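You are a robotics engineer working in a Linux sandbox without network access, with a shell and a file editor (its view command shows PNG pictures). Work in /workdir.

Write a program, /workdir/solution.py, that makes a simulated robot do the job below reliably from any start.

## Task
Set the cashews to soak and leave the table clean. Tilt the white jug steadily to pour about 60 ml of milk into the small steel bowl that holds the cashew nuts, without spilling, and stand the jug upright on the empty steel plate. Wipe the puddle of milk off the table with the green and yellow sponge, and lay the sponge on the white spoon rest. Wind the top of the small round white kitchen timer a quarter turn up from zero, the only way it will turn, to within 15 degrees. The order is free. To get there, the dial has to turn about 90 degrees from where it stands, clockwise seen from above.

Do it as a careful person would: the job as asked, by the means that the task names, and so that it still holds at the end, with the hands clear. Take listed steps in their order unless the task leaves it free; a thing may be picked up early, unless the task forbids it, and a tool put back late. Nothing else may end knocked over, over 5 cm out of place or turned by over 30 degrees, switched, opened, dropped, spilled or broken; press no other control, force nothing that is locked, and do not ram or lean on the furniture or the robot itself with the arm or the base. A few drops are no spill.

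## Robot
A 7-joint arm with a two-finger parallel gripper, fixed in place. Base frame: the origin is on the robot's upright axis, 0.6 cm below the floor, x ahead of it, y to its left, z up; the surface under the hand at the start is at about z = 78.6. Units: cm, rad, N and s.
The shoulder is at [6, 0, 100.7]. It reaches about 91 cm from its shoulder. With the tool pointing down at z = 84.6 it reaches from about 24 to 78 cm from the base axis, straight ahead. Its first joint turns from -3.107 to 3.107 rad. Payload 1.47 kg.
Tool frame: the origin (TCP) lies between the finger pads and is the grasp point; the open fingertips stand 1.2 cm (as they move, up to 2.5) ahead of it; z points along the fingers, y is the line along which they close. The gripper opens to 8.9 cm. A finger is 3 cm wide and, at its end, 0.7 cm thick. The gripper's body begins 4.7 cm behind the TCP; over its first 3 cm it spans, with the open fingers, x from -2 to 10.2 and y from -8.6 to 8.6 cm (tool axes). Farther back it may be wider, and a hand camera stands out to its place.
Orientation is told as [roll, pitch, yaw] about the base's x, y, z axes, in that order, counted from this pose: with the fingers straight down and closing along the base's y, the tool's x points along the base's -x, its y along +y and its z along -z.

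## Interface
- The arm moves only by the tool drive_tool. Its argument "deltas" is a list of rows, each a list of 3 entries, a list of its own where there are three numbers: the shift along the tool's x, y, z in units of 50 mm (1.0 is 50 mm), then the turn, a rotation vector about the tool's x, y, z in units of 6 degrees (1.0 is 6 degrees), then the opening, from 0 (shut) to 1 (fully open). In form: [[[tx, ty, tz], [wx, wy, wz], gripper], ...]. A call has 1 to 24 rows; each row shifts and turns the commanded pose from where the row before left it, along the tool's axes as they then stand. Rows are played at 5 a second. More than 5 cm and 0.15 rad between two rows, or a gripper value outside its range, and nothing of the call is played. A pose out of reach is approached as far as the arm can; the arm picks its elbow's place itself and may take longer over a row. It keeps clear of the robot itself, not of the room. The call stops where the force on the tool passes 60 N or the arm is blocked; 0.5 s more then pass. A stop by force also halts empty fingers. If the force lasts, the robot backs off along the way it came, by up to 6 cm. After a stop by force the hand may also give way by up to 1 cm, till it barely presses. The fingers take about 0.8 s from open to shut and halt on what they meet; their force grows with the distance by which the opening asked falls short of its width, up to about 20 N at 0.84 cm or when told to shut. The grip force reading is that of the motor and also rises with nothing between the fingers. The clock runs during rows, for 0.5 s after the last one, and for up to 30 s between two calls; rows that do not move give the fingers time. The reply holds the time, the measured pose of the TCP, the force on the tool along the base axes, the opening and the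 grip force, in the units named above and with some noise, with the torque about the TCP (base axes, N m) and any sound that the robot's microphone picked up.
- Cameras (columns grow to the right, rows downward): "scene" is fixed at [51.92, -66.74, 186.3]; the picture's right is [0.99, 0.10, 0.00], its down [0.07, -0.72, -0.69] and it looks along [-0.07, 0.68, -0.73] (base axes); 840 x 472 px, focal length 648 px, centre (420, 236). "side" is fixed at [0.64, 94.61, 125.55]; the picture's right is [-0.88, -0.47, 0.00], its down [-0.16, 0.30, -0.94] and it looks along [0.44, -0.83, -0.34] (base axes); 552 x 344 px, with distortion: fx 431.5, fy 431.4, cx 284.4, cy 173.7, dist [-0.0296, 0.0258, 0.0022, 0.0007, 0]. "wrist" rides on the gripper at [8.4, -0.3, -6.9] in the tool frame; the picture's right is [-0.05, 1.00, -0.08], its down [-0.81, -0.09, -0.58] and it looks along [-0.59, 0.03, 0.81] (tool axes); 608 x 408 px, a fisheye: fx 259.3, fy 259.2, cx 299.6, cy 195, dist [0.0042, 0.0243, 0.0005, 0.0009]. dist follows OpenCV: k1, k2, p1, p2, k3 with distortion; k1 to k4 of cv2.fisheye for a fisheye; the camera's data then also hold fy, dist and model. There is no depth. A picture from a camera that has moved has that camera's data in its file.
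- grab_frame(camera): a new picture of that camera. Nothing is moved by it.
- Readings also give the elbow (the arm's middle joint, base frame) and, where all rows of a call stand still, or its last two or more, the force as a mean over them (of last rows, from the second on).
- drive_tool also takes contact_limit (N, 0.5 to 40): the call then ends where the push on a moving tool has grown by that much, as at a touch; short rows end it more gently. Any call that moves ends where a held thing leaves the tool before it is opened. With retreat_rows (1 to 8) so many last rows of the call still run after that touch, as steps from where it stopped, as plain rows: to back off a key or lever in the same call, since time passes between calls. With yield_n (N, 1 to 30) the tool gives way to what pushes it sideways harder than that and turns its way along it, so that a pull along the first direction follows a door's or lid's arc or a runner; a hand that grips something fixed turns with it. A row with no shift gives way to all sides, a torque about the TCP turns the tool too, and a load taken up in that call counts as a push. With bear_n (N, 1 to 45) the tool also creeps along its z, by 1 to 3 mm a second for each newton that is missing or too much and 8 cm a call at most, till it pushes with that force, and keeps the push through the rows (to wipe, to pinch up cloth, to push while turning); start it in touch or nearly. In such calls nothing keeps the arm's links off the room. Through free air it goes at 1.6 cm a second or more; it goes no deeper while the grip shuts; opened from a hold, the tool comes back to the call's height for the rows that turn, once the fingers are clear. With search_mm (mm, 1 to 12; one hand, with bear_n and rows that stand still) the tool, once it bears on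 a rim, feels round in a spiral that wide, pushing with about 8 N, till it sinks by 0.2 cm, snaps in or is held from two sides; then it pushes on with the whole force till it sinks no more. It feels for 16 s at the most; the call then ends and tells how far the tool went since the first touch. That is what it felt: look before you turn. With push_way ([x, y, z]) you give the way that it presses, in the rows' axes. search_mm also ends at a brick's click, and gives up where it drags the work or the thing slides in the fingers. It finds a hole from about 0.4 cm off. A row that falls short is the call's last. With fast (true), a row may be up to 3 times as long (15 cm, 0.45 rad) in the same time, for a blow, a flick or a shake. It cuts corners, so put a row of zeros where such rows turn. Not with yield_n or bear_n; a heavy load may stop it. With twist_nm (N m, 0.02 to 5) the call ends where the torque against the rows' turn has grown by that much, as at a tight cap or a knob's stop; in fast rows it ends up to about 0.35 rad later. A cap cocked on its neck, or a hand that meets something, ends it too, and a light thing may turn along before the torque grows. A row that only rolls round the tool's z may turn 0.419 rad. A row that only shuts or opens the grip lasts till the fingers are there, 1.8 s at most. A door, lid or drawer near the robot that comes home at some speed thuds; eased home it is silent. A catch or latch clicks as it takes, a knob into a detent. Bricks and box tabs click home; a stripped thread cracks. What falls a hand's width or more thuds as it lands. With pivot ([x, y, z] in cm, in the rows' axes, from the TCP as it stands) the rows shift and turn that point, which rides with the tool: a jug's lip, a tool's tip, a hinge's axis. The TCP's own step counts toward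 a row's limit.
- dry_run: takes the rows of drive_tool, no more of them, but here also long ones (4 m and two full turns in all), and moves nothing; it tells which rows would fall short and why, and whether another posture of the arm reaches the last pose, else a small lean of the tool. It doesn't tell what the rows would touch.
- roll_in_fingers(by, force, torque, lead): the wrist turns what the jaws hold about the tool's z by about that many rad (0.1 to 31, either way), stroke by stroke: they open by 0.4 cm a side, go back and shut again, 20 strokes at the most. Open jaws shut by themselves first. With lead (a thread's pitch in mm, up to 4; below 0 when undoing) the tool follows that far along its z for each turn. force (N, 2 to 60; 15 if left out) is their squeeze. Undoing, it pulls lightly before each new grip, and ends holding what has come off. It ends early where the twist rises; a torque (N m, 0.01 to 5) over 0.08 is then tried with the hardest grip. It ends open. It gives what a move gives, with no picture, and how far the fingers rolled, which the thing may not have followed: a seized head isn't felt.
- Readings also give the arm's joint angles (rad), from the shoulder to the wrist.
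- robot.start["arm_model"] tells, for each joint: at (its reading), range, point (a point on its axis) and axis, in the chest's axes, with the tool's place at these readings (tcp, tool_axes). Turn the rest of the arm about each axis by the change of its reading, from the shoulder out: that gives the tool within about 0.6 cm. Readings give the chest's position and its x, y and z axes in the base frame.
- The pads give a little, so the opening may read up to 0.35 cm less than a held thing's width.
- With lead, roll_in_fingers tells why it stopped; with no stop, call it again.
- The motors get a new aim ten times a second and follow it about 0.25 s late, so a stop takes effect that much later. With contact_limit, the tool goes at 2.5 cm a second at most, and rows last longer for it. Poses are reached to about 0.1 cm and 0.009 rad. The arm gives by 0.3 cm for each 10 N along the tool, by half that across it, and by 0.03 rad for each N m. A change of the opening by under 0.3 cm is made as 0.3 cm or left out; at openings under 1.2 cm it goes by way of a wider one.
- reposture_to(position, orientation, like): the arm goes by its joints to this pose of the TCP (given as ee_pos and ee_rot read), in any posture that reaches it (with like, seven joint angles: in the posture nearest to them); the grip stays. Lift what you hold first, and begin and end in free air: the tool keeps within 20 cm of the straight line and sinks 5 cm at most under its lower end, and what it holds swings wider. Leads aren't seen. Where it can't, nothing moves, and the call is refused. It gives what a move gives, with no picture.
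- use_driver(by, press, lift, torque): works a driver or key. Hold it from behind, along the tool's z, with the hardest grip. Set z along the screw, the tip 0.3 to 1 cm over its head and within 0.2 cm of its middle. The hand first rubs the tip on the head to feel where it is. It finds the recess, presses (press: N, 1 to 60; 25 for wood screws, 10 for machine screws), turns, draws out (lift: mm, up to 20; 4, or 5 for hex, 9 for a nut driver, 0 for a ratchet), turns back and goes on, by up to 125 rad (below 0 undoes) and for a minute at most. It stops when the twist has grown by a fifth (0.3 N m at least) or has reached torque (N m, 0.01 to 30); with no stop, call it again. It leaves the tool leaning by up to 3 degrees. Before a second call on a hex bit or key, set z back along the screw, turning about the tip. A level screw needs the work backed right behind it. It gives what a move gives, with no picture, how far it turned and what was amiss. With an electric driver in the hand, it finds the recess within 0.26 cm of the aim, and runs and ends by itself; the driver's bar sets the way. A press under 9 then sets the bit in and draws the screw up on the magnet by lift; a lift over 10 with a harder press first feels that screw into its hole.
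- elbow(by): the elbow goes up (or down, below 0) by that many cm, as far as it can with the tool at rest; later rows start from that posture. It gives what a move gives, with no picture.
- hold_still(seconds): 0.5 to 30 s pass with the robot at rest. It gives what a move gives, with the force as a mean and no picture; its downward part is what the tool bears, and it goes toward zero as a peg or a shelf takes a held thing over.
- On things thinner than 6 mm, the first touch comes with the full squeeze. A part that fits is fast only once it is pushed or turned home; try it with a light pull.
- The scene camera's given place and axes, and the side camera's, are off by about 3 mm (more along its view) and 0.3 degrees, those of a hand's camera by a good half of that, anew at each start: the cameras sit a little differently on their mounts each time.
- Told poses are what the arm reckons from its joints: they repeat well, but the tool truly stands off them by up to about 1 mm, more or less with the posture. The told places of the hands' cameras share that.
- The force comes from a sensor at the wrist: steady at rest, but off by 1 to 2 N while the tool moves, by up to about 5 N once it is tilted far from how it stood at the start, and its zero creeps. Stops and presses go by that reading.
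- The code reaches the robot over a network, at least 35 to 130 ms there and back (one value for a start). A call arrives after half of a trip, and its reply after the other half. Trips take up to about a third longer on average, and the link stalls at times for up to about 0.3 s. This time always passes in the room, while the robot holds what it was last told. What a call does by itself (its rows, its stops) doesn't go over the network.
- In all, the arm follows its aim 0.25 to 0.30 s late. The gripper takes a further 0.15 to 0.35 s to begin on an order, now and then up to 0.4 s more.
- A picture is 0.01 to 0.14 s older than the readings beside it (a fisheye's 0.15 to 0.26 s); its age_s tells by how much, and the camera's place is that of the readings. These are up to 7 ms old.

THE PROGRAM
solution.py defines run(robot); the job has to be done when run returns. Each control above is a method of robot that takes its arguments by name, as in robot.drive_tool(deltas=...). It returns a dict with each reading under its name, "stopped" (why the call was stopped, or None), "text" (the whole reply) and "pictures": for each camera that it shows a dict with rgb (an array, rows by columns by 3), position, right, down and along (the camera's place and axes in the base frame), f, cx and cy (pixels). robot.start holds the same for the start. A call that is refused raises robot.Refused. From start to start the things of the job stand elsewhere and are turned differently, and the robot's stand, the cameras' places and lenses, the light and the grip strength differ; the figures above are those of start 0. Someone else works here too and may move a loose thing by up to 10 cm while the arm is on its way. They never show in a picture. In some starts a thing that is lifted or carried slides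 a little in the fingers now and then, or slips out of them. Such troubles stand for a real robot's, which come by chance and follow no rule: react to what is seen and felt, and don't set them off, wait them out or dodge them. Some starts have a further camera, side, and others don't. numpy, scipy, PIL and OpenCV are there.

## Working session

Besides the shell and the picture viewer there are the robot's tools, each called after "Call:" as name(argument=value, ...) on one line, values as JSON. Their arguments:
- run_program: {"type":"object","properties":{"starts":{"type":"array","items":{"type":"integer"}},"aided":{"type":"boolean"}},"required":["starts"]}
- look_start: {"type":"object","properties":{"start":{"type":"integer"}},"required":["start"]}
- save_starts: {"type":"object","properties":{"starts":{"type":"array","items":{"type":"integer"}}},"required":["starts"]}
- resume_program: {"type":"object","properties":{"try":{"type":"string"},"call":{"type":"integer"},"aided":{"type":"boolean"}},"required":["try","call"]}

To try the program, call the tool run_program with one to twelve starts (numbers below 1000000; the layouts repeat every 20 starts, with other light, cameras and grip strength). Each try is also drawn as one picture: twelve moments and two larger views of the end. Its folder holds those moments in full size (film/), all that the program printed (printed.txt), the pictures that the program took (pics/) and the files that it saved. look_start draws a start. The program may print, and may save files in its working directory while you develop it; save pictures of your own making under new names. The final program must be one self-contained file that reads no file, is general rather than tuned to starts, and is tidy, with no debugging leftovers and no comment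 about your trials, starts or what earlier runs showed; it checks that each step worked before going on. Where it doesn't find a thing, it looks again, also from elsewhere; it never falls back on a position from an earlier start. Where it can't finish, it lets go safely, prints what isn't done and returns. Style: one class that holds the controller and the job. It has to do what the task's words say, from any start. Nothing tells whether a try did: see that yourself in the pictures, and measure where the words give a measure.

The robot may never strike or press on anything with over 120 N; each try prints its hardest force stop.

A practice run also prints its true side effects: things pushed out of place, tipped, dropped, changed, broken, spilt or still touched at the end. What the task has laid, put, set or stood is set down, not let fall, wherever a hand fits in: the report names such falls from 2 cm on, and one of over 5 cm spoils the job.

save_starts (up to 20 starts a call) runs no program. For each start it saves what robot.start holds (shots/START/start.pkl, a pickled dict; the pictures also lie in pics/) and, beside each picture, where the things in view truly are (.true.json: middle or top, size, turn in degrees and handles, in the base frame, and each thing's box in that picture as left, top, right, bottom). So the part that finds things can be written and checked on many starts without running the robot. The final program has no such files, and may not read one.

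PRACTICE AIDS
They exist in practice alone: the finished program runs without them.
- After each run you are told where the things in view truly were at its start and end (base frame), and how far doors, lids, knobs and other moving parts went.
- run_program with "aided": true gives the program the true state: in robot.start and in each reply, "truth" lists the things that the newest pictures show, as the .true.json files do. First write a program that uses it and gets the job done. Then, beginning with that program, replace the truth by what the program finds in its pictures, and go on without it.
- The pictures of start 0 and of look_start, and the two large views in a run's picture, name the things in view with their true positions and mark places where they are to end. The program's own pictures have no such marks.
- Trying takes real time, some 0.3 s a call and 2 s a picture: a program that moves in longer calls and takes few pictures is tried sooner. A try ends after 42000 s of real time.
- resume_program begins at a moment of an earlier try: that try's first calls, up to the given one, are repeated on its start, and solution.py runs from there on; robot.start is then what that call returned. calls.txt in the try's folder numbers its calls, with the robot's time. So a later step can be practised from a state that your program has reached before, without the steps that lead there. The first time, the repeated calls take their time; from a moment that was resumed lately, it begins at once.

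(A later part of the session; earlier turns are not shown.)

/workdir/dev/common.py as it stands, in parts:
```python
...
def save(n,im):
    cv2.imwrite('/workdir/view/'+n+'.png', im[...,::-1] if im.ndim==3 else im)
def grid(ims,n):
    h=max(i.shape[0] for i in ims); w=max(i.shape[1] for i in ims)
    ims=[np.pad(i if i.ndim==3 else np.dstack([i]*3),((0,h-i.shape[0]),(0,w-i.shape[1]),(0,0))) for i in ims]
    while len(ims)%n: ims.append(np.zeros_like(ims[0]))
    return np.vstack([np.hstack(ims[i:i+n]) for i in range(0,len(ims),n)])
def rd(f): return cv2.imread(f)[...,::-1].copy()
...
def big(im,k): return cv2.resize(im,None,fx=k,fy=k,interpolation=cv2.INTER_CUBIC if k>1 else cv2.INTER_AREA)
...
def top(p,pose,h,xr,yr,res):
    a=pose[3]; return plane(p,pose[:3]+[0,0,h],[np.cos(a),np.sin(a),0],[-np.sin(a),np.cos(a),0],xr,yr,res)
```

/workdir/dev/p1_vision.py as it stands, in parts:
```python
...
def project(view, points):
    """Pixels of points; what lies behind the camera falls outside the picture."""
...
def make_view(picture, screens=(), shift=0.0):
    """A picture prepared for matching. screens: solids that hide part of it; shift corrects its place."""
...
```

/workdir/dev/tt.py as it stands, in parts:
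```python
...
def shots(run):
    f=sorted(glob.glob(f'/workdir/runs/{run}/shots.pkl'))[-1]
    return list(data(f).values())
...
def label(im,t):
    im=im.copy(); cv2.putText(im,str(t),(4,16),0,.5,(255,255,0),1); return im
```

```bash
cd /workdir/dev; cat dbg.py x1.py tt.py common.py; ls /workdir/runs
```

```text
# ======================= dev only
import pickle, traceback, time
LOG=[]; SHOTS=[]
def log(*a):
    LOG.append(' '.join(str(np.round(x,2).tolist()) if isinstance(x,(np.ndarray,float,np.floating)) else str(x) for x in a))
class Dev(Cook):
    T={}
    def tr(self,reply):
        tr=reply.get('truth')
        for t in ((tr['things'] if isinstance(tr,dict) else tr) if tr else []):
            o=self.T.get(t['name'])
            if o and t['name'] not in('cashew','plantain slice') and apart(o['centre'],t['centre'])>.6 and not (getattr(self,'held',None) and self.held.name in t['name']):
                log('  !!MOVED',t['name'],o['centre'],t['centre'],o.get('yaw'),t.get('yaw'),'hand',self.pose)
            self.T[t['name']]=t
    def note(self,reply):
        r=super().note(reply); self.tr(reply)
        if r: log('  stopped',r,self.pose,reply['contact_force'],reply['opening'])
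        return r
    def picture(self,camera):
        self.note(self.robot.hold_still(seconds=0.5))
        o=self.robot.grab_frame(camera=camera); self.tr(o); p=o['pictures'][camera]
        q=dict(p); q['rgb']=cv2.imencode('.png',p['rgb'])[1]; q['tool']=(self.pose[:3],self.axes*HAND_TO_TOOL); q['pose']=self.pose; q['opening']=self.opening; q['truth']=dict(self.T)
        q['tag']=len(SHOTS); q['by']=[f.name for f in traceback.extract_stack() if hasattr(Cook,f.name)][2:-1]; q['shift']=self.camera_shift[camera].copy(); q['places']={k:v.copy() for k,v in self.places.items()}; q['puddle']=self.puddle; q['table']=self.table
        q['held']=self.held and dict(vars(self.held)); SHOTS.append(q)
        return p
    def follow(self,poses,**k):
        super().follow(poses,**k); e=self.pose-poses[-1]; e[3]=wrap(e[3])
        if np.abs(e*(1,1,1,15,15)).max()>.3: log('  off',e,self.joints,k,self.reply['contact_force'])
    def inhand(self):
        t=self.T.get({'jug':'milk jug'}.get(self.held.name,self.held.name)) if self.held else None
        return ('true',(np.array(t['centre'])-self.pose[:3])@self.axes,t.get('tilt'),'lean',np.degrees(self.pose[4])) if t else ()
def traced(name):
    f=getattr(Dev,name)
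    def g(self,*a,**k):
        args=[x for x in a if isinstance(x,(str,float,int))]
        try: r=f(self,*a,**k)
        except RuntimeError as e: log(self.reply['clock'],name,*args,'RAISED',e); raise
        x=[]
        if name=='track': x=[self.places.get(a[0])]
        if name in('check_hold','take_hold'): x=[self.held.place,'op',self.opening,self.reply['grip_force'],*self.inhand()]
        if name=='fit_in_hand': x=list(r)
        if name in('touch_down','set_fingers'): x=[self.pose[2]-self.table,self.reply['contact_force'],self.opening,self.reply['grip_force']]
        if name=='take_jug': x=['milk',self.milk,'table',self.table,self.T.get('steel serving plate',{}).get('foot_top_z'),self.camera_shift['scene']]
        if name=='tilt_jug': x=[self.joints]
        if name=='turn_dial': x=[np.degrees(self.wound)]
        log(self.reply['clock'],'#%d'%(len(SHOTS)-1),name,*args,'->',r if isinstance(r,(float,np.floating,bool,np.bool_)) else '',*x)
        return r
    g.__name__=name; setattr(Dev,name,g)
for n in 'first_look track check_hold fit_in_hand take_hold touch_down set_fingers take_jug weigh tilt_jug pour_milk stand_jug find_puddle wipe_puddle lay_sponge find_index turn_dial wind_timer surround'.split():
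    if hasattr(Dev,n): traced(n)
def run(robot):
    try: Dev(robot).work()
    finally:
        open('log.txt','w').write('\n'.join(LOG)+'\n'); pickle.dump(SHOTS,open('shots.pkl','wb'))

def tilt_jug(self,yaw,tilt):
    def sweep(start, end, degrees):
        count = int(abs(end - start) / np.radians(degrees)) + 2
        return [self.pouring_pose(yaw, angle) for angle in np.linspace(start, end, count)[1:]]
    tilt=np.radians(54); brink=np.radians(30)
    self.follow(sweep(0, brink, 2.2)); self.check_hold()
    self.follow(sweep(brink, tilt, 1.2)); F=[]; t0=self.reply['clock']
    for i in range(10):
        self.note(self.robot.hold_still(seconds=.5)); F.append((round(self.reply['clock']-t0,1),self.reply['mean force'][2]))
    self.check_hold(); self.picture('scene')
    log('X hold',F[-1][0],[round(100*(f-F[0][1])) for t,f in F],'lean',np.degrees(self.pose[4]),self.T['milk jug']['tilt'],self.reply['grip_force'])
    self.play(self.rows(sweep(self.pose[4] + self.held.place[4], 0, 3.5)))
Dev.tilt_jug=tilt_jug
w0=Dev.weigh
def weigh(self):
    w=[Cook.weigh(self,12) for i in range(2)]; log('X w',np.array(w)); return np.mean(w)
Dev.weigh=weigh
def work(self):
    self.first_look(); self.attempt(self.pour_milk); self.attempt(self.stand_jug)
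    j=self.places['jug']; V=[]
    for dx,z in ((2.5,13),(1,12.3)):
        self.glide(j+dx*heading(j[3])+z*UP); V.append(self.look())
    l=milk_level(V,j); log('X level',*l,'before',self.milk,'by level',self.milk-milk_volume(l[0]),'by weight',self.poured)
    self.travel(self.above(self.places['bowl'])); self.glide(self.above(self.places['bowl'],height=10)); self.look()
Dev.work=work
from common import *
import time
exec(open('/workdir/dev/p0_head.py').read()+open('/workdir/dev/p1_vision.py').read()+open('/workdir/dev/p2_arm.py').read())
def mk(p,shift=np.zeros(3)):
    t,R=p['tool']; F=R*HAND_TO_TOOL
    return make_view(p,[s@F.T+t for s in hand_solids(p['opening'])],F@shift if p.get('model')=='fisheye' else 0)
def tp(T):
    P={k:np.r_[v,0] for k,v in poses(T).items()}
    if 'rest' in P: r=P.pop('rest'); P['spoon rest']=r+5.1*heading(r[3])
    if 'yellow bowl' in T: P['yellow bowl']=np.r_[T['yellow bowl']['centre'][:2],P['jug'][2],0,0]
    return P
def calib(D):
    V=[reframed(make_view(D[k]),D[k]['tool'][0],D[k]['tool'][1]*HAND_TO_TOOL) for k in ('survey0','survey1','survey2')]
    p,s=refine(pads_shape(),np.zeros(5),V,ANY_HEIGHT); return -p[:3]
def draw(v,form,place,im=None,k=1,col=(255,0,0)):
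    im=big(v.rgb,k).copy() if im is None else im
    for u in project(v,placed(outline(form,place,v).mean(1),place)): cv2.circle(im,tuple(np.int32((u+.5)*k)),1 if k>1 else 0,col,-1)
    return im
def shots(run):
    f=sorted(glob.glob(f'/workdir/runs/{run}/shots.pkl'))[-1]
    return list(data(f).values())
def vw(p): return mk(p,p['shift'])
def label(im,t):
    im=im.copy(); cv2.putText(im,str(t),(4,16),0,.5,(255,255,0),1); return im
import pickle, json, numpy as np, cv2, glob, os
def load(s):
    return pickle.load(open(f'/workdir/shots/{s}/start.pkl','rb'))
def truth(s):
    d={}
    for c in ('side','wrist','scene'):
        f=f'/workdir/shots/{s}/pics/000_{c}.true.json'
        if os.path.exists(f):
            for t in json.load(open(f))['things']: d[t['name']]=t
    return d
def save(n,im):
    cv2.imwrite('/workdir/view/'+n+'.png', im[...,::-1] if im.ndim==3 else im)
def grid(ims,n):
    h=max(i.shape[0] for i in ims); w=max(i.shape[1] for i in ims)
    ims=[np.pad(i if i.ndim==3 else np.dstack([i]*3),((0,h-i.shape[0]),(0,w-i.shape[1]),(0,0))) for i in ims]
    while len(ims)%n: ims.append(np.zeros_like(ims[0]))
    return np.vstack([np.hstack(ims[i:i+n]) for i in range(0,len(ims),n)])
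def rd(f): return cv2.imread(f)[...,::-1].copy()
def pic(f):
    d=json.load(open(f.replace('.png','.json')))
    for k in ('position','right','down','along','dist'):
        if k in d: d[k]=np.array(d[k],float)
    d['rgb']=rd(f); return d
def pics(run,cam='wrist'):
    return sorted(glob.glob(f'/workdir/runs/{run}*/pics/*_{cam}.png'),key=lambda f:int(os.path.basename(f).split('_')[0]))
def big(im,k): return cv2.resize(im,None,fx=k,fy=k,interpolation=cv2.INTER_CUBIC if k>1 else cv2.INTER_AREA)
def project(cam,P):
    d=np.asarray(P,float)-cam['position']
    x,y,z=d@cam['right'],d@cam['down'],d@cam['along']
    if cam.get('model')=='fisheye':
        r=np.hypot(x,y)+1e-9; t=np.arctan2(r,z); k=cam['dist']; t2=t*t
        s=t*(1+t2*(k[0]+t2*(k[1]+t2*(k[2]+t2*k[3]))))/r
        u,v=x*s,y*s
    else:
        z=np.maximum(z,1e-3); u,v=x/z,y/z
        if 'dist' in cam:
            k1,k2,p1,p2,k3=cam['dist']; r=u*u+v*v; g=1+r*(k1+r*(k2+r*k3))
            u,v=u*g+2*p1*u*v+p2*(r+2*u*u),v*g+p1*(r+2*v*v)+2*p2*u*v
    return np.stack([cam['f']*u+cam['cx'],cam.get('fy',cam['f'])*v+cam['cy']],-1)
def plane(cam,o,ex,ey,xr,yr,res):
    X,Y=np.meshgrid(np.arange(xr[0],xr[1],res),np.arange(yr[1],yr[0],-res))
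    P=np.array(o)+X[...,None]*np.array(ex)+Y[...,None]*np.array(ey)
    uv=project(cam,P).astype(np.float32)
    return cv2.remap(cam['rgb'],uv[...,0],uv[...,1],cv2.INTER_CUBIC)
def ticks(im,xr,yr,res):
    im=im.copy()
    for x in range(int(np.ceil(xr[0])),int(xr[1])+1):
        for y in range(int(np.ceil(yr[0])),int(yr[1])+1):
            cv2.circle(im,(int(round((x-xr[0])/res)),int(round((yr[1]-y)/res))),1 if x%5 or y%5 else 3,(255,0,0),-1)
    return im
def data(f):
    D={}
    for p in pickle.load(open(f,'rb')):
        p['rgb']=cv2.imdecode(p['rgb'],1)
        for k in ('position','right','down','along'): p[k]=np.array(p[k],float)
        D[p['tag']]=p
    return D
def datas(pat='0*'):
    return sorted(glob.glob(f'/workdir/runs/{pat}/data.pkl'))
def poses(T):
    z=T['milk jug']['foot_top_z'][0] if 'steel serving plate' not in T else T['steel serving plate']['foot_top_z'][0]; o={}
    j=T['milk jug']; a=np.radians(j['yaw']); o['jug']=np.array([j['centre'][0]-1.83*np.cos(a),j['centre'][1]-1.83*np.sin(a),z,a])
    for k,n in (('bowl','cashew bowl'),('plate','steel serving plate'),('timer','dial'),('puddle','puddle'),('rest','spoon rest')):
        if n in T: o[k]=np.array([*T[n]['centre'][:2],z,np.radians(T[n].get('yaw',0))])
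    t=T['sponge']; k=np.array(t['corners'])[:,:2]
    e=k[1]-k[0] if np.linalg.norm(k[1]-k[0])>np.linalg.norm(k[2]-k[1]) else k[2]-k[1]
    o['sponge']=np.array([*t['centre'][:2],z,np.arctan2(e[1],e[0])])
    return o
def top(p,pose,h,xr,yr,res):
    a=pose[3]; return plane(p,pose[:3]+[0,0,h],[np.cos(a),np.sin(a),0],[-np.sin(a),np.cos(a),0],xr,yr,res)
002_start0
003_start0
004_start0
005_start0
006_start0
008_start20
008_start21
008_start22
008_start23
008_start24
008_start25
008_start26
008_start27
008_start28
008_start29
008_start30
008_start31
009_start32
009_start33
009_start34
009_start35
009_start36
009_start37
009_start38
009_start39
010_start20
010_start28
011_start40
011_start41
011_start42
011_start43
011_start44
011_start45
011_start46
011_start48
```

```bash
cd /workdir/runs; ls 011_start40 011_start40/film; cat 011_start40/printed.txt; cat 011_start40/log.txt | cut -c1-220; echo; cat 011_start43/log.txt | cut -c1-220
```

```text
011_start40:
calls.txt
film
film.png
log.txt
pics
printed.txt
shots.pkl
solution.py

011_start40/film:
00_0s.png
01_31s.png
02_37s.png
03_56s.png
04_74s.png
05_90s.png
06_101s.png
07_121s.png
08_135s.png
09_161s.png
10_180s.png
11_203s.png
poured 76 ml
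11.2 #2 first_look -> 
26.1 #3 track jug -> 0.3 [62.96, 1.48, 78.4, 3.38, 0.0]
26.1 #3 track sponge ->  [38.48, 38.84, 78.4, 0.03, 0.0]
33.0 #4 track jug -> 0.21 [63.04, 1.6, 78.4, 3.4, 0.0]
42.7 #7 surround jug -> 
44.5 #7 set_fingers 7.8 ->  6.14 [0.0, 0.1, 0.3] 7.79 0.1
46.3 #7 set_fingers 5.0 ->  6.16 [-0.3, 0.4, 0.7] 7.2 27.7
47.4 #8 fit_in_hand ->  [-0.08, 0.0, -6.28, -0.01, 0.02] 0.58
47.4 #8 take_hold jug ->  [-0.08, -0.0, -6.16, -0.0, -0.0] op 7.2 27.9 true [1.65, -0.03, -1.15] 0 lean -0.4
47.4 #8 take_jug ->  milk 210.41 table 78.6 [78.6, 81.0] [-0.2, 0.6, 0.0]
56.8 #9 fit_in_hand ->  [-0.04, 0.0, -6.28, -0.01, 0.02] 0.57
56.8 #9 check_hold -> False [-0.08, -0.0, -6.16, -0.0, -0.0] op 7.2 28.2 true [1.7, 0.0, -1.11] 0 lean -0.17
58.1 #10 track bowl -> 0.22 [50.32, 13.76, 78.6, 0.0, 0.0]
X w [317.02, 330.62]
109.3 #11 fit_in_hand ->  [-0.04, 0.0, -6.08, -0.01, 0.02] 0.64
109.3 #11 check_hold -> False [-0.08, -0.0, -6.16, -0.0, -0.0] op 7.2 28.2 true [1.7, 0.01, -1.1] 30 lean 29.91
126.3 #12 fit_in_hand ->  [-0.04, 0.0, -6.28, -0.02, 0.02] 0.51
126.3 #12 check_hold -> False [-0.08, -0.0, -6.16, -0.0, -0.0] op 7.2 27.9 true [1.76, -0.02, -1.17] 54 lean 53.8
X hold 10.9 [0, 7, 11, 13, 15, 14, 15, 14, 11, 11] lean 53.8 54 27.6
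X w [248.13, 243.29]
175.7 #13 pour_milk -> 
175.7 #13 take_jug ->  milk 210.41 table 78.6 [78.6, 81.0] [-0.2, 0.6, 0.0]
181.9 #14 track plate -> 0.23 [70.76, 27.72, 78.6, 0.0, 0.0]
183.2 #15 fit_in_hand ->  [-0.24, 0.0, -6.16, -0.01, -0.02] 0.43
183.2 #15 fit_in_hand ->  [-1.68, 0.0, -6.0, -0.01, -0.23] 0.38
183.2 #15 fit_in_hand ->  [-0.52, 0.0, -6.72, -0.01, -0.04] 0.36
183.2 #15 fit_in_hand ->  [-0.24, 0.0, -6.16, -0.01, -0.02] 0.43
183.2 #15 fit_in_hand ->  [-0.56, 0.0, -7.16, -0.01, -0.03] 0.39
183.2 #15 fit_in_hand ->  [-0.52, 0.0, -6.72, -0.01, -0.04] 0.36
183.2 #15 fit_in_hand ->  [-0.24, 0.0, -6.16, -0.01, -0.02] 0.43
183.2 #15 fit_in_hand ->  [-0.24, 0.0, -6.16, -0.01, -0.02] 0.43
183.2 #15 fit_in_hand ->  [-0.24, 0.0, -6.16, -0.01, -0.02] 0.43
183.2 #15 fit_in_hand ->  [-0.24, 0.0, -6.16, -0.01, -0.02] 0.43
183.2 #15 fit_in_hand ->  [-0.52, 0.0, -6.72, -0.01, -0.04] 0.36
183.2 #15 fit_in_hand ->  [-0.24, 0.0, -6.16, -0.01, -0.02] 0.43
183.2 #15 fit_in_hand ->  [-0.24, 0.0, -6.16, -0.01, -0.02] 0.43
183.2 #15 fit_in_hand ->  [-0.24, 0.0, -6.16, -0.01, -0.02] 0.43
183.2 #15 fit_in_hand ->  [-0.24, 0.0, -6.16, -0.01, -0.02] 0.43
183.2 #15 fit_in_hand ->  [0.04, 0.0, -5.92, -0.01, 0.02] 0.37
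183.2 #15 fit_in_hand ->  [-1.16, 0.0, -8.16, -0.01, -0.09] 0.34
183.2 #15 fit_in_hand ->  [0.16, 0.0, -7.56, -0.01, 0.07] 0.29
183.2 #15 fit_in_hand ->  [-0.24, 0.0, -6.16, -0.01, -0.02] 0.43
183.2 #15 check_hold -> False [-0.08, -0.0, -6.16, -0.0, -0.0] op 7.2 28.0 true [1.68, -0.03, -1.11] 0 lean -0.23
  stopped stopped in row 10: the force on the tool changed by as much as was asked; the commanded pose now lies on the row's line, as far along as the tool got [69.51, 27.16, 85.16, 0.4, 0.0] [0.3, -0.1, -1.2] 7.2
187.4 #15 touch_down 3.0 3 ->  6.56 [0.3, -0.1, -1.2] 7.2 27.7
189.0 #15 set_fingers 8.9 ->  6.56 [0.0, -0.2, 0.2] 8.84 0.1
192.1 #16 track jug -> 0.11 [69.44, 27.05, 79.0, 0.41, 0.0]
192.1 #16 stand_jug -> 
  off [-0.81, -0.28, -0.21, 0.0, 0.01] [0.34, 1.13, 0.28, 0.45, -0.25, 1.57, 0.04] {} [0.0, -0.1, 0.3]
X level 4.98 0.01 before 210.41 by level 65.29 by weight 75.83

11.1 #2 first_look -> 
24.7 #3 track jug -> 0.23 [54.16, 0.6, 78.68, 5.45, 0.0]
29.8 #4 track jug -> 0.21 [54.24, 0.76, 78.68, 5.46, 0.0]
38.5 #7 surround jug -> 
40.4 #7 set_fingers 7.8 ->  6.14 [-0.2, 0.0, 0.0] 7.8 0.0
42.1 #7 set_fingers 5.0 ->  6.15 [-0.1, 0.3, 0.0] 7.2 27.4
43.2 #8 fit_in_hand ->  [0.04, 0.0, -6.03, 0.01, 0.01] 0.56
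43.2 #8 take_hold jug ->  [0.04, -0.0, -6.15, -0.0, -0.0] op 7.2 27.8 true [1.84, 0.12, -1.09] 0 lean 0.0
43.2 #8 take_jug ->  milk 212.27 table 78.84 [78.9, 81.3] [-0.32, 0.0, 0.0]
50.5 #9 fit_in_hand ->  [0.04, 0.0, -6.07, 0.01, 0.01] 0.54
50.5 #9 check_hold -> False [0.04, -0.0, -6.15, -0.0, -0.0] op 7.2 28.4 true [1.81, 0.1, -1.11] 0 lean 0.11
51.6 #10 track bowl -> 0.16 [41.28, 10.64, 78.84, 0.0, 0.0]
X w [445.55, 461.09]
101.4 #11 fit_in_hand ->  [0.0, 0.0, -6.03, 0.01, 0.0] 0.53
101.4 #11 check_hold -> False [0.04, -0.0, -6.15, -0.0, -0.0] op 7.2 27.4 true [1.83, 0.11, -1.13] 30 lean 30.02
118.0 #12 fit_in_hand ->  [0.04, 0.0, -6.07, 0.01, 0.01] 0.48
118.0 #12 check_hold -> False [0.04, -0.0, -6.15, -0.0, -0.0] op 7.2 27.8 true [1.9, 0.11, -1.15] 54 lean 54.26
X hold 10.6 [0, 5, 8, 8, 8, 11, 15, 16, 18, 18] lean 54.26 54 28.2
X w [381.16, 380.65]
166.0 #13 pour_milk -> 
166.0 #13 take_jug ->  milk 212.27 table 78.84 [78.9, 81.3] [-0.32, 0.0, 0.0]
172.5 #14 track plate -> 0.14 [63.0, 26.8, 78.84, 0.0, 0.0]
173.7 #15 fit_in_hand ->  [0.08, 0.0, -6.07, 0.01, 0.01] 0.45
173.7 #15 check_hold -> False [0.04, -0.0, -6.15, -0.0, -0.0] op 7.2 27.5 true [1.96, 0.06, -1.12] 0 lean -0.17
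  stopped stopped in row 10: the force on the tool changed by as much as was asked; the commanded pose now lies on the row's line, as far along as the tool got [62.6, 26.6, 85.39, 0.45, 0.0] [0.1, 0.0, -2.2] 7.2
177.7 #15 touch_down 3.0 3 ->  6.55 [0.1, 0.0, -2.2] 7.2 27.8
179.3 #15 set_fingers 8.9 ->  6.56 [0.0, -0.2, -0.1] 8.88 0.0
182.4 #16 track jug -> 0.1 [62.66, 26.59, 79.24, 0.46, 0.0]
182.4 #16 stand_jug -> 
X level 5.02 0.02 before 212.27 by level 65.82 by weight 70.31
```

```bash
cd /workdir/runs; cat 011_start48/log.txt | cut -c1-220; cat 011_start44/log.txt | cut -c1-200; ls /workdir; ls /workdir/runs/011_start40/pics | wc -l
```

```text
10.6 #2 first_look -> 
  off [1.91, 0.67, 0.04, -0.04, -0.0] [3.06, -0.7, -0.69, 2.27, -0.6, 1.08, 0.47] {} [-0.4, 0.0, -0.2]
62.9 #12 track jug -> 0.37 [33.76, -22.0, 77.2, 4.99, 0.0]
67.7 #13 track jug -> 0.15 [33.84, -21.92, 77.2, 5.0, 0.0]
76.6 #16 surround jug -> 
78.4 #16 set_fingers 7.8 ->  6.22 [0.0, -0.3, 0.4] 7.81 0.1
80.0 #16 set_fingers 5.0 ->  6.23 [0.1, -0.3, -0.1] 7.19 27.4
81.1 #17 fit_in_hand ->  [0.04, 0.0, -6.27, -0.01, 0.01] 0.64
81.1 #17 take_hold jug ->  [0.04, -0.0, -6.23, -0.0, -0.0] op 7.19 27.9 true [1.84, -0.02, -1.3] 0 lean -0.29
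81.1 #17 take_jug ->  milk 212.27 table 77.48 [77.4, 79.8] [0.2, -0.96, 0.0]
89.3 #18 fit_in_hand ->  [0.04, 0.0, -6.23, 0.0, 0.01] 0.59
89.3 #18 check_hold -> False [0.04, -0.0, -6.23, -0.0, -0.0] op 7.19 27.6 true [1.85, -0.01, -1.33] 0 lean -0.11
90.6 #19 track bowl -> 0.29 [46.16, -21.8, 77.48, 0.0, 0.0]
X w [359.84, 374.36]
142.1 #20 fit_in_hand ->  [0.0, 0.0, -6.23, 0.0, 0.0] 0.62
142.1 #20 check_hold -> False [0.04, -0.0, -6.23, -0.0, -0.0] op 7.19 27.6 true [1.8, -0.02, -1.28] 30 lean 29.79
159.3 #21 fit_in_hand ->  [0.04, 0.0, -6.23, 0.0, 0.01] 0.56
159.3 #21 check_hold -> False [0.04, -0.0, -6.23, -0.0, -0.0] op 7.19 28.7 true [1.88, 0.06, -1.18] 55 lean 54.37
X hold 11.1 [0, 4, 8, 11, 12, 12, 15, 17, 17, 16] lean 54.37 55 27.8
X w [304.96, 312.27]
209.1 #22 pour_milk -> 
209.1 #22 take_jug ->  milk 212.27 table 77.48 [77.4, 79.8] [0.2, -0.96, 0.0]
214.9 #23 track plate -> 0.2 [66.96, -23.56, 77.48, 0.0, 0.0]
216.2 #24 fit_in_hand ->  [0.04, 0.0, -6.23, 0.0, 0.0] 0.41
216.2 #24 fit_in_hand ->  [0.04, 0.0, -6.23, 0.0, 0.0] 0.41
216.2 #24 fit_in_hand ->  [0.04, 0.0, -6.23, 0.0, 0.0] 0.41
216.2 #24 fit_in_hand ->  [0.04, 0.0, -6.23, 0.0, -0.0] 0.41
216.2 #24 fit_in_hand ->  [-1.04, 0.0, -5.31, 0.0, -0.18] 0.27
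216.2 #24 fit_in_hand ->  [0.04, 0.0, -6.23, 0.0, 0.0] 0.41
216.2 #24 fit_in_hand ->  [-1.48, 0.0, -6.39, 0.03, -0.08] 0.2
216.2 #24 fit_in_hand ->  [0.04, 0.0, -6.23, 0.0, 0.0] 0.41
216.2 #24 fit_in_hand ->  [0.04, 0.0, -6.23, 0.0, 0.0] 0.41
216.2 #24 fit_in_hand ->  [0.04, 0.0, -6.23, 0.0, -0.0] 0.41
216.2 #24 fit_in_hand ->  [0.04, 0.0, -6.23, 0.0, 0.0] 0.41
216.2 #24 fit_in_hand ->  [-0.24, 0.0, -6.91, -0.01, -0.02] 0.27
216.2 #24 fit_in_hand ->  [0.04, 0.0, -6.23, 0.0, -0.0] 0.41
216.2 #24 fit_in_hand ->  [0.04, 0.0, -6.23, 0.0, 0.0] 0.41
216.2 #24 fit_in_hand ->  [0.04, 0.0, -6.23, 0.0, 0.0] 0.41
216.2 #24 fit_in_hand ->  [0.04, 0.0, -6.23, 0.0, -0.0] 0.41
216.2 #24 fit_in_hand ->  [0.36, 0.0, -7.83, 0.02, 0.1] 0.21
216.2 #24 fit_in_hand ->  [1.52, 0.0, -7.71, -0.02, 0.25] 0.23
216.2 #24 fit_in_hand ->  [1.52, 0.0, -7.71, -0.02, 0.25] 0.23
216.2 #24 check_hold -> False [0.04, -0.0, -6.23, -0.0, -0.0] op 7.19 27.8 true [1.87, -0.01, -1.34] 0 lean -0.23
  stopped stopped in row 10: the force on the tool changed by as much as was asked; the commanded pose now lies on the row's line, as far along as the tool got [66.43, -23.46, 84.18, -0.37, -0.0] [0.0, -0.4, -1.8] 7.19
220.6 #24 touch_down 3.0 3 ->  6.7 [0.0, -0.4, -1.8] 7.19 28.4
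222.3 #24 set_fingers 8.9 ->  6.7 [0.0, -0.1, -0.2] 8.83 0.0
225.7 #25 track jug -> 0.02 [66.46, -23.47, 77.95, 5.92, 0.0]
225.7 #25 stand_jug -> 
X level 4.98 0.01 before 212.27 by level 67.14 by weight 56.78
12.5 #2 first_look -> 
26.8 #3 track jug -> 0.32 [62.76, -5.68, 77.92, 2.53, 0.0]
33.4 #4 track jug -> 0.71 [62.88, -6.08, 77.92, 2.46, 0.0]
35.7 #5 track jug -> 0.15 [62.84, -6.0, 77.92, 2.47, 0.0]
44.6 #8 surround jug -> 
46.5 #8 set_fingers 7.8 ->  6.15 [-0.2, 0.0, 0.0] 7.79 0.1
48.1 #8 set_fingers 5.0 ->  6.14 [-0.4, 0.9, 0.9] 7.19 27.7
49.2 #9 fit_in_hand ->  [0.08, 0.0, -6.34, 0.0, 0.02] 0.44
49.2 #9 take_hold jug ->  [0.08, -0.0, -6.14, -0.0, -0.0] op 7.19 28.1 true [1.89, 0.05, -1.2] 0 lean 0.0
49.2 #9 take_jug ->  milk 210.41 table 78.16 [78.1, 80.5] [0.06, 0.1, 0.0]
58.0 #10 fit_in_hand ->  [-0.12, 0.0, -6.18, 0.02, -0.02] 0.41
58.0 #10 check_hold -> True [-0.12, 0.0, -5.98, 0.02, -0.05] op 7.19 27.8 true [1.91, 0.06, -1.24] 0 lean 0.11
59.2 #11 track bowl -> 0.32 [52.32, 5.92, 78.16, 0.0, 0.0]
X w [446.4, 449.71]
110.8 #12 fit_in_hand ->  [0.04, 0.0, -6.26, 0.02, 0.01] 0.48
110.8 #12 check_hold -> False [-0.12, 0.0, -5.98, 0.02, -0.05] op 7.19 28.0 true [1.87, 0.07, -1.2] 33 lean 32.72
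128.2 #13 fit_in_hand ->  [0.04, 0.0, -6.3, 0.02, 0.0] 0.55
128.2 #13 check_hold -> False [-0.12, 0.0, -5.98, 0.02, -0.05] op 7.19 28.2 true [1.88, 0.01, -1.23] 57 lean 56.95
X hold 11.3 [0, 13, 16, 18, 19, 20, 21, 17, 19, 20] lean 56.95 57 27.6
X w [367.31, 367.23]
178.1 #14 pour_milk -> 
178.1 #14 take_jug ->  milk 210.41 table 78.16 [78.1, 80.5] [0.06, 0.1, 0.0]
184.0 #15 track plate -> 0.28 [73.28, 16.36, 78.16, 0.0, 0.0]
185.3 #16 fit_in_hand ->  [-0.56, 0.0, -7.06, 0.03, -0.09] 0.36
185.3 #16 check_hold -> True [-0.56, 0.0, -6.86, 0.03, -0.11] op 6.83 28.2 true [1.71, 0.1, -2.34] 0 lean 2.81
  stopped stopped in row 7: the force on the tool changed by as much as was asked; the commanded pose now lies on the row's line, as far along as the tool got [72.62, 16.16, 85.88, 0.21, 0.11] [-0.5, 
188.5 #16 touch_down 3.0 3 ->  7.72 [-0.5, 0.1, -2.2] 6.83 28.5
190.4 #16 set_fingers 8.9 ->  7.72 [-0.1, 0.0, -0.1] 8.88 0.1
193.3 #17 track jug -> 0.42 [73.08, 16.32, 79.0, 0.27, 0.0]
193.3 #17 stand_jug -> 
  off [-0.45, -0.13, -0.08, -0.02, 0.02] [0.27, 1.1, -0.11, 0.49, 0.1, 1.53, -0.04] {} [0.1, 0.6, 0.0]
X level 4.62 0.02 before 210.41 by level 77.53 by weight 78.43
dev
pics
runs
shots
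solution.py
start0
view
46
```

```bash
cd /workdir/dev; cat > /tmp/a.py <<'E'
import sys; sys.path.insert(0,'/workdir/dev')
from tt import *
ims=[]
for s in (40,43,41):
    S=shots(f'011_start{s}')
    print([(p['tag'],p['by'][-2:],p.get('model')) for p in S][10:])
    for p in S:
        if p.get('model')!='fisheye' and 'tilt_jug' in ' '.join(p['by'])+' tilt_jug' and p['pose'][4]>.8:
            b=p['places']['bowl']; v=make_view(p); u=project(v,b[:3]+[0,0,4]).astype(int)
            ims.append(big(p['rgb'][u[1]-50:u[1]+50,u[0]-60:u[0]+60],4))
    ims.append([p for p in S if p.get('model')=='fisheye' and p['pose'][4]>.8][0]['rgb'])
    ims.append(S[-1]['rgb'])
save('a',grid(ims,3))
E
python /tmp/a.py
```

```text
[(10, ['bring_jug_over_bowl', 'look'], 'fisheye'), (11, ['check_hold', 'look'], 'fisheye'), (12, ['check_hold', 'look'], 'fisheye'), (13, ['pour_milk', 'tilt_jug'], None), (14, ['close_in', 'look'], 'fisheye'), (15, ['check_hold', 'look'], 'fisheye'), (16, ['stand_jug', 'look'], 'fisheye'), (17, [], 'fisheye'), (18, [], 'fisheye'), (19, [], 'fisheye')]
[(10, ['bring_jug_over_bowl', 'look'], 'fisheye'), (11, ['check_hold', 'look'], 'fisheye'), (12, ['check_hold', 'look'], 'fisheye'), (13, ['pour_milk', 'tilt_jug'], None), (14, ['close_in', 'look'], 'fisheye'), (15, ['check_hold', 'look'], 'fisheye'), (16, ['stand_jug', 'look'], 'fisheye'), (17, [], 'fisheye'), (18, [], 'fisheye'), (19, [], 'fisheye')]
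[(10, ['bring_jug_over_bowl', 'look'], 'fisheye'), (11, ['check_hold', 'look'], 'fisheye'), (12, ['check_hold', 'look'], 'fisheye'), (13, ['pour_milk', 'tilt_jug'], None), (14, ['close_in', 'look'], 'fisheye'), (15, ['check_hold', 'look'], 'fisheye'), (16, ['stand_jug', 'look'], 'fisheye'), (17, [], 'fisheye'), (18, [], 'fisheye'), (19, [], 'fisheye')]
```

View /workdir/view/a.png

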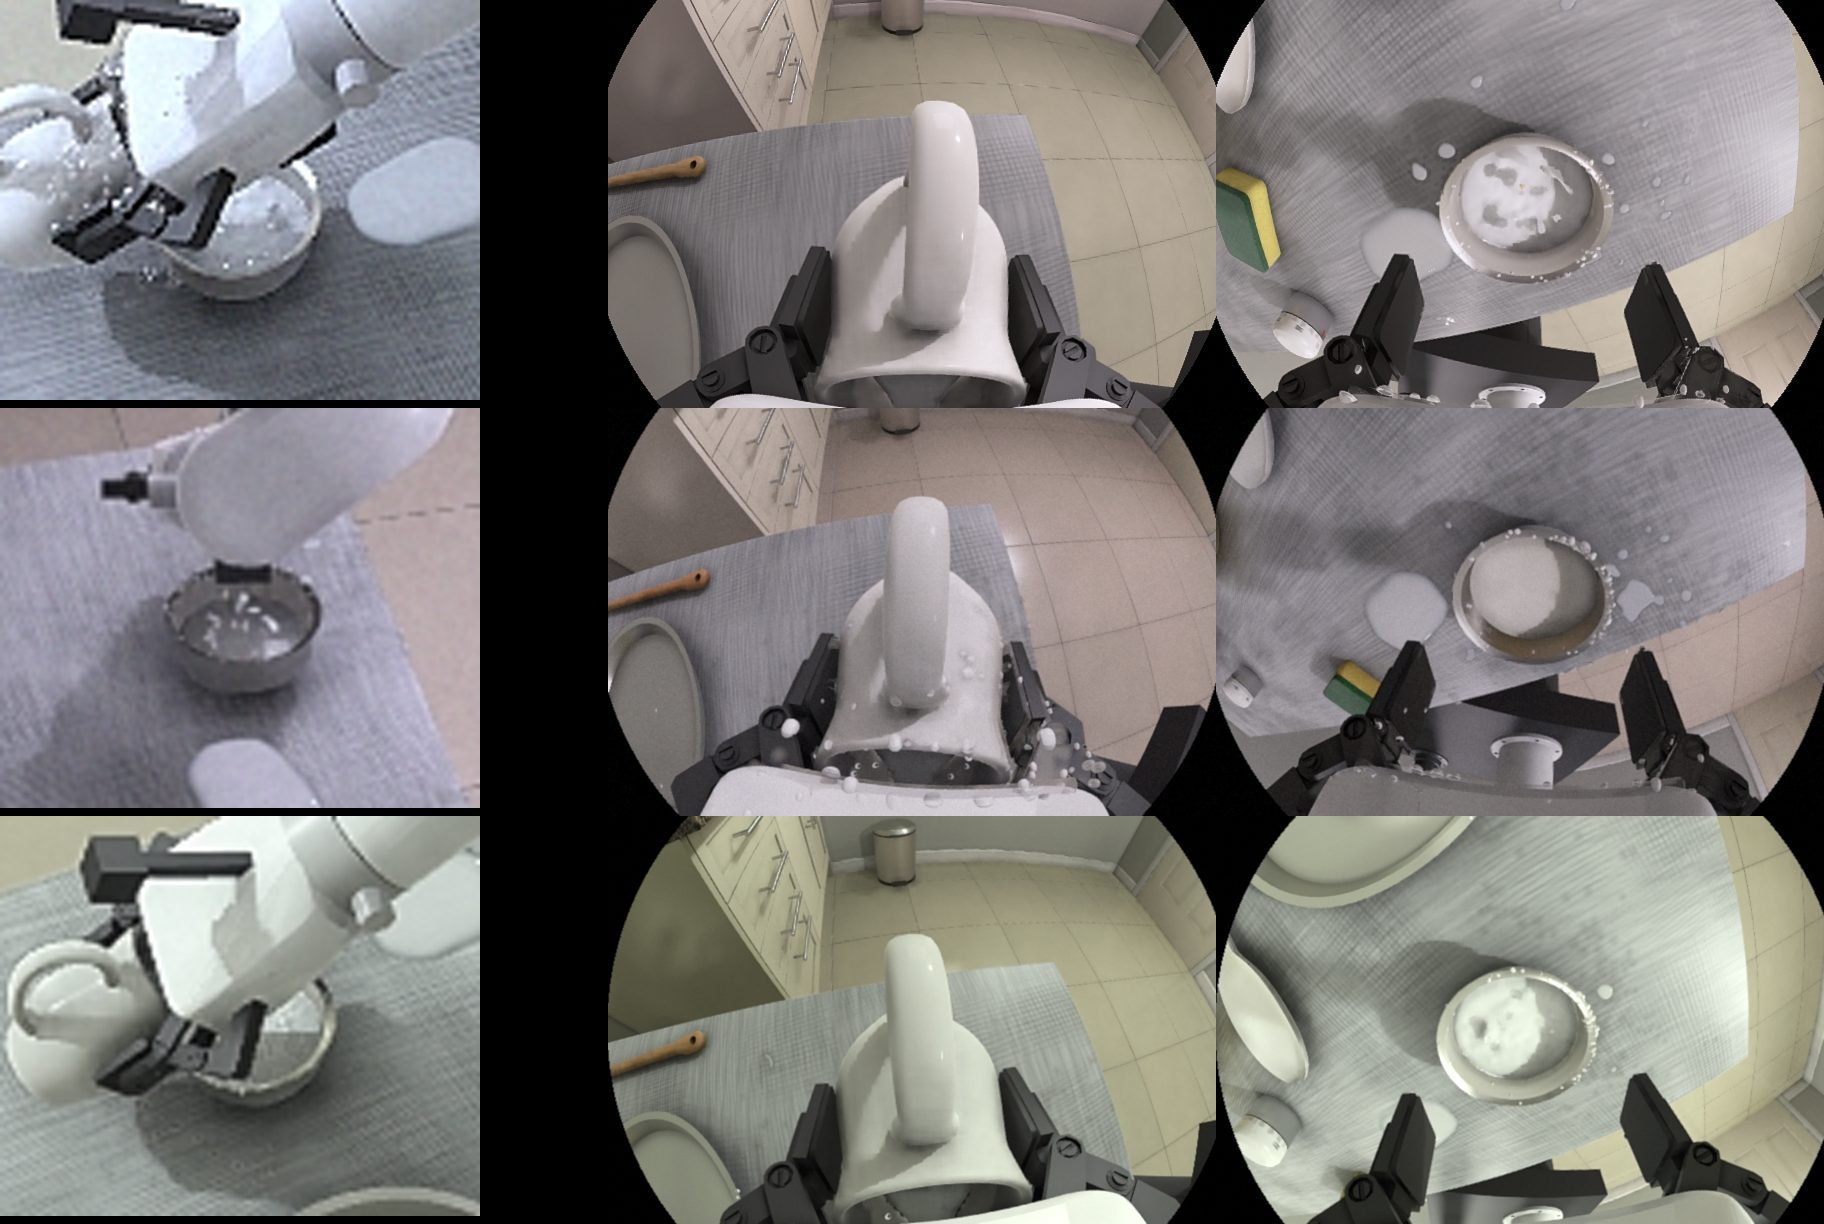

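```bash
cd /workdir/runs; sed -n 75,125p 011_start40/calls.txt | cut -c1-150; ls 011_start40/pics; cat > /tmp/a.py <<'E'
import sys; sys.path.insert(0,'/workdir/dev')
from tt import *
for f in sorted(glob.glob('/workdir/runs/011_start40/film/*')): print(f,rd(f).shape)
ims=[]
for s in (40,41,42,43,44,45,46,48):
    S=shots(f'011_start{s}')
    p=S[-1]; b=p['places']['bowl']
    q=[p for p in S if p['pose'][4]>.8][0]
    im=top(p,np.r_[b[:3],q['pose'][3]],2.0,(-14,14),(-14,14),.06)
    ims.append(label(im,s))
save('a',grid(ims,4))
E
python /tmp/a.py
```

```text
75 125.2 s hold_still
76 126.3 s hold_still
77 126.4 s grab_frame
78 127.6 s hold_still
79 127.7 s grab_frame
80 131.5 s drive_tool
81 133.4 s drive_tool
82 135.2 s drive_tool
83 137.0 s drive_tool
84 138.9 s drive_tool
85 140.7 s drive_tool
86 142.6 s drive_tool
87 144.4 s drive_tool
88 146.2 s drive_tool
89 148.1 s drive_tool
90 149.9 s drive_tool
91 151.8 s drive_tool
92 153.6 s drive_tool
93 155.4 s drive_tool
94 157.3 s drive_tool
95 159.1 s drive_tool
96 160.9 s drive_tool
97 162.8 s drive_tool
98 164.6 s drive_tool
99 166.5 s drive_tool
100 168.3 s drive_tool
101 170.2 s drive_tool
102 172.0 s drive_tool
103 173.8 s drive_tool
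104 175.7 s drive_tool
105 179.8 s drive_tool
106 180.8 s drive_tool
107 181.9 s hold_still
108 182.0 s grab_frame
109 183.2 s hold_still
110 183.2 s grab_frame
111 184.8 s drive_tool
112 187.4 s drive_tool
113 189.0 s drive_tool
114 191.1 s drive_tool
115 192.1 s hold_still
116 192.2 s grab_frame
117 193.7 s drive_tool
118 194.8 s hold_still
119 194.8 s grab_frame
120 195.9 s drive_tool
121 197.0 s hold_still
122 197.1 s grab_frame
123 198.4 s drive_tool
124 200.2 s reposture_to
125 201.7 s drive_tool
000_scene.json
000_scene.png
000_side.json
000_side.png
000_wrist.json
000_wrist.png
003_wrist.json
003_wrist.png
007_wrist.json
007_wrist.png
010_wrist.json
010_wrist.png
014_wrist.json
014_wrist.png
019_wrist.json
019_wrist.png
022_wrist.json
022_wrist.png
025_scene.json
025_scene.png
030_wrist.json
030_wrist.png
034_wrist.json
034_wrist.png
041_wrist.json
041_wrist.png
043_wrist.json
043_wrist.png
080_wrist.json
080_wrist.png
095_wrist.json
095_wrist.png
098_scene.json
098_scene.png
133_wrist.json
133_wrist.png
135_wrist.json
135_wrist.png
142_wrist.json
142_wrist.png
145_wrist.json
145_wrist.png
148_wrist.json
148_wrist.png
154_wrist.json
154_wrist.png
/workdir/runs/011_start40/film/00_0s.png (400, 640, 3)
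/workdir/runs/011_start40/film/01_31s.png (400, 640, 3)
/workdir/runs/011_start40/film/02_37s.png (400, 640, 3)
/workdir/runs/011_start40/film/03_56s.png (400, 640, 3)
/workdir/runs/011_start40/film/04_74s.png (400, 640, 3)
/workdir/runs/011_start40/film/05_90s.png (400, 640, 3)
/workdir/runs/011_start40/film/06_101s.png (400, 640, 3)
/workdir/runs/011_start40/film/07_121s.png (400, 640, 3)
/workdir/runs/011_start40/film/08_135s.png (400, 640, 3)
/workdir/runs/011_start40/film/09_161s.png (400, 640, 3)
/workdir/runs/011_start40/film/10_180s.png (400, 640, 3)
/workdir/runs/011_start40/film/11_203s.png (400, 640, 3)
```

View /workdir/view/a.png

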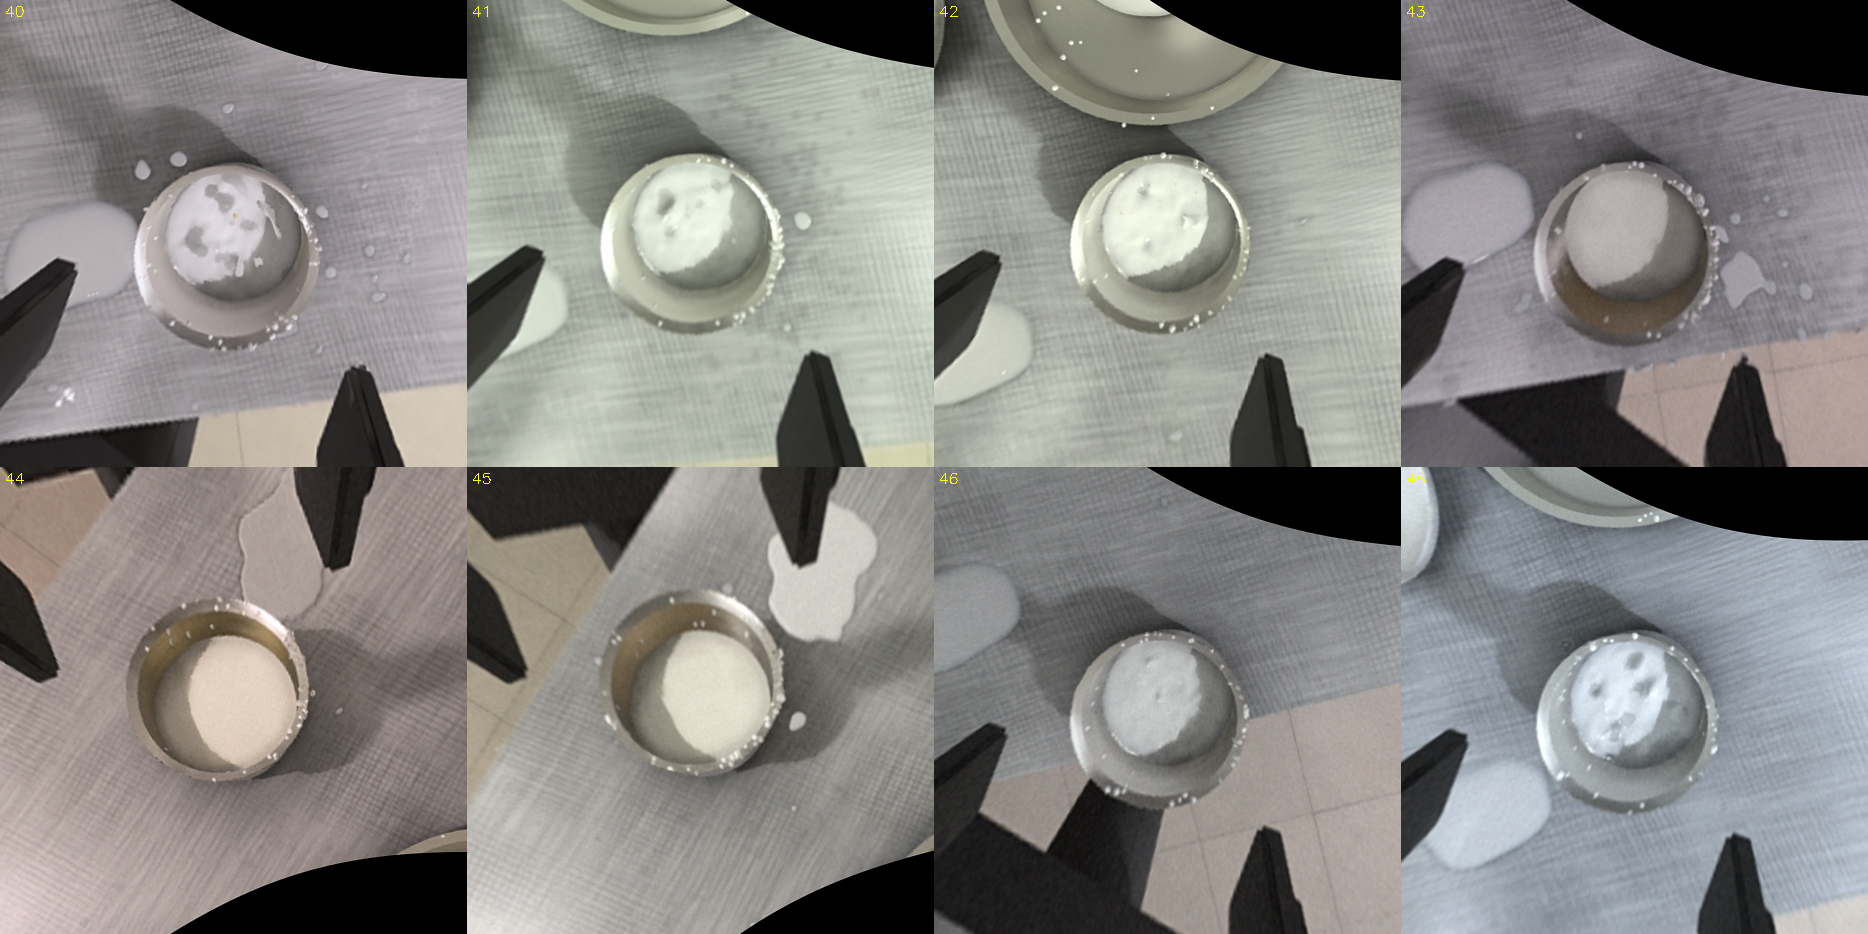

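```bash
cd /workdir; sed -n 58,76p runs/011_start40/calls.txt; cat > solution.py <<'E'
import pickle, cv2, numpy as np
def run(robot):
    S=[]
    print(robot.start.get('clock'))
    for i in range(36):
        o=robot.grab_frame(camera='scene'); p=o['pictures']['scene']
        tr=o.get('truth'); tr=(tr['things'] if isinstance(tr,dict) else tr) or []
        S.append((o.get('clock'),p['rgb'],[t for t in tr if t['name'] in('cashew','cashew bowl')],o['text'][:80]))
    pickle.dump(S,open('s.pkl','wb'))
E
```

```text
58 99.3 s drive_tool
59 101.1 s drive_tool
60 103.0 s drive_tool
61 104.8 s drive_tool
62 108.2 s drive_tool
63 109.3 s hold_still
64 109.4 s grab_frame
65 114.3 s drive_tool
66 115.4 s hold_still
67 116.5 s hold_still
68 117.6 s hold_still
69 118.7 s hold_still
70 119.8 s hold_still
71 120.9 s hold_still
72 122.0 s hold_still
73 123.1 s hold_still
74 124.2 s hold_still
75 125.2 s hold_still
76 126.3 s hold_still
```

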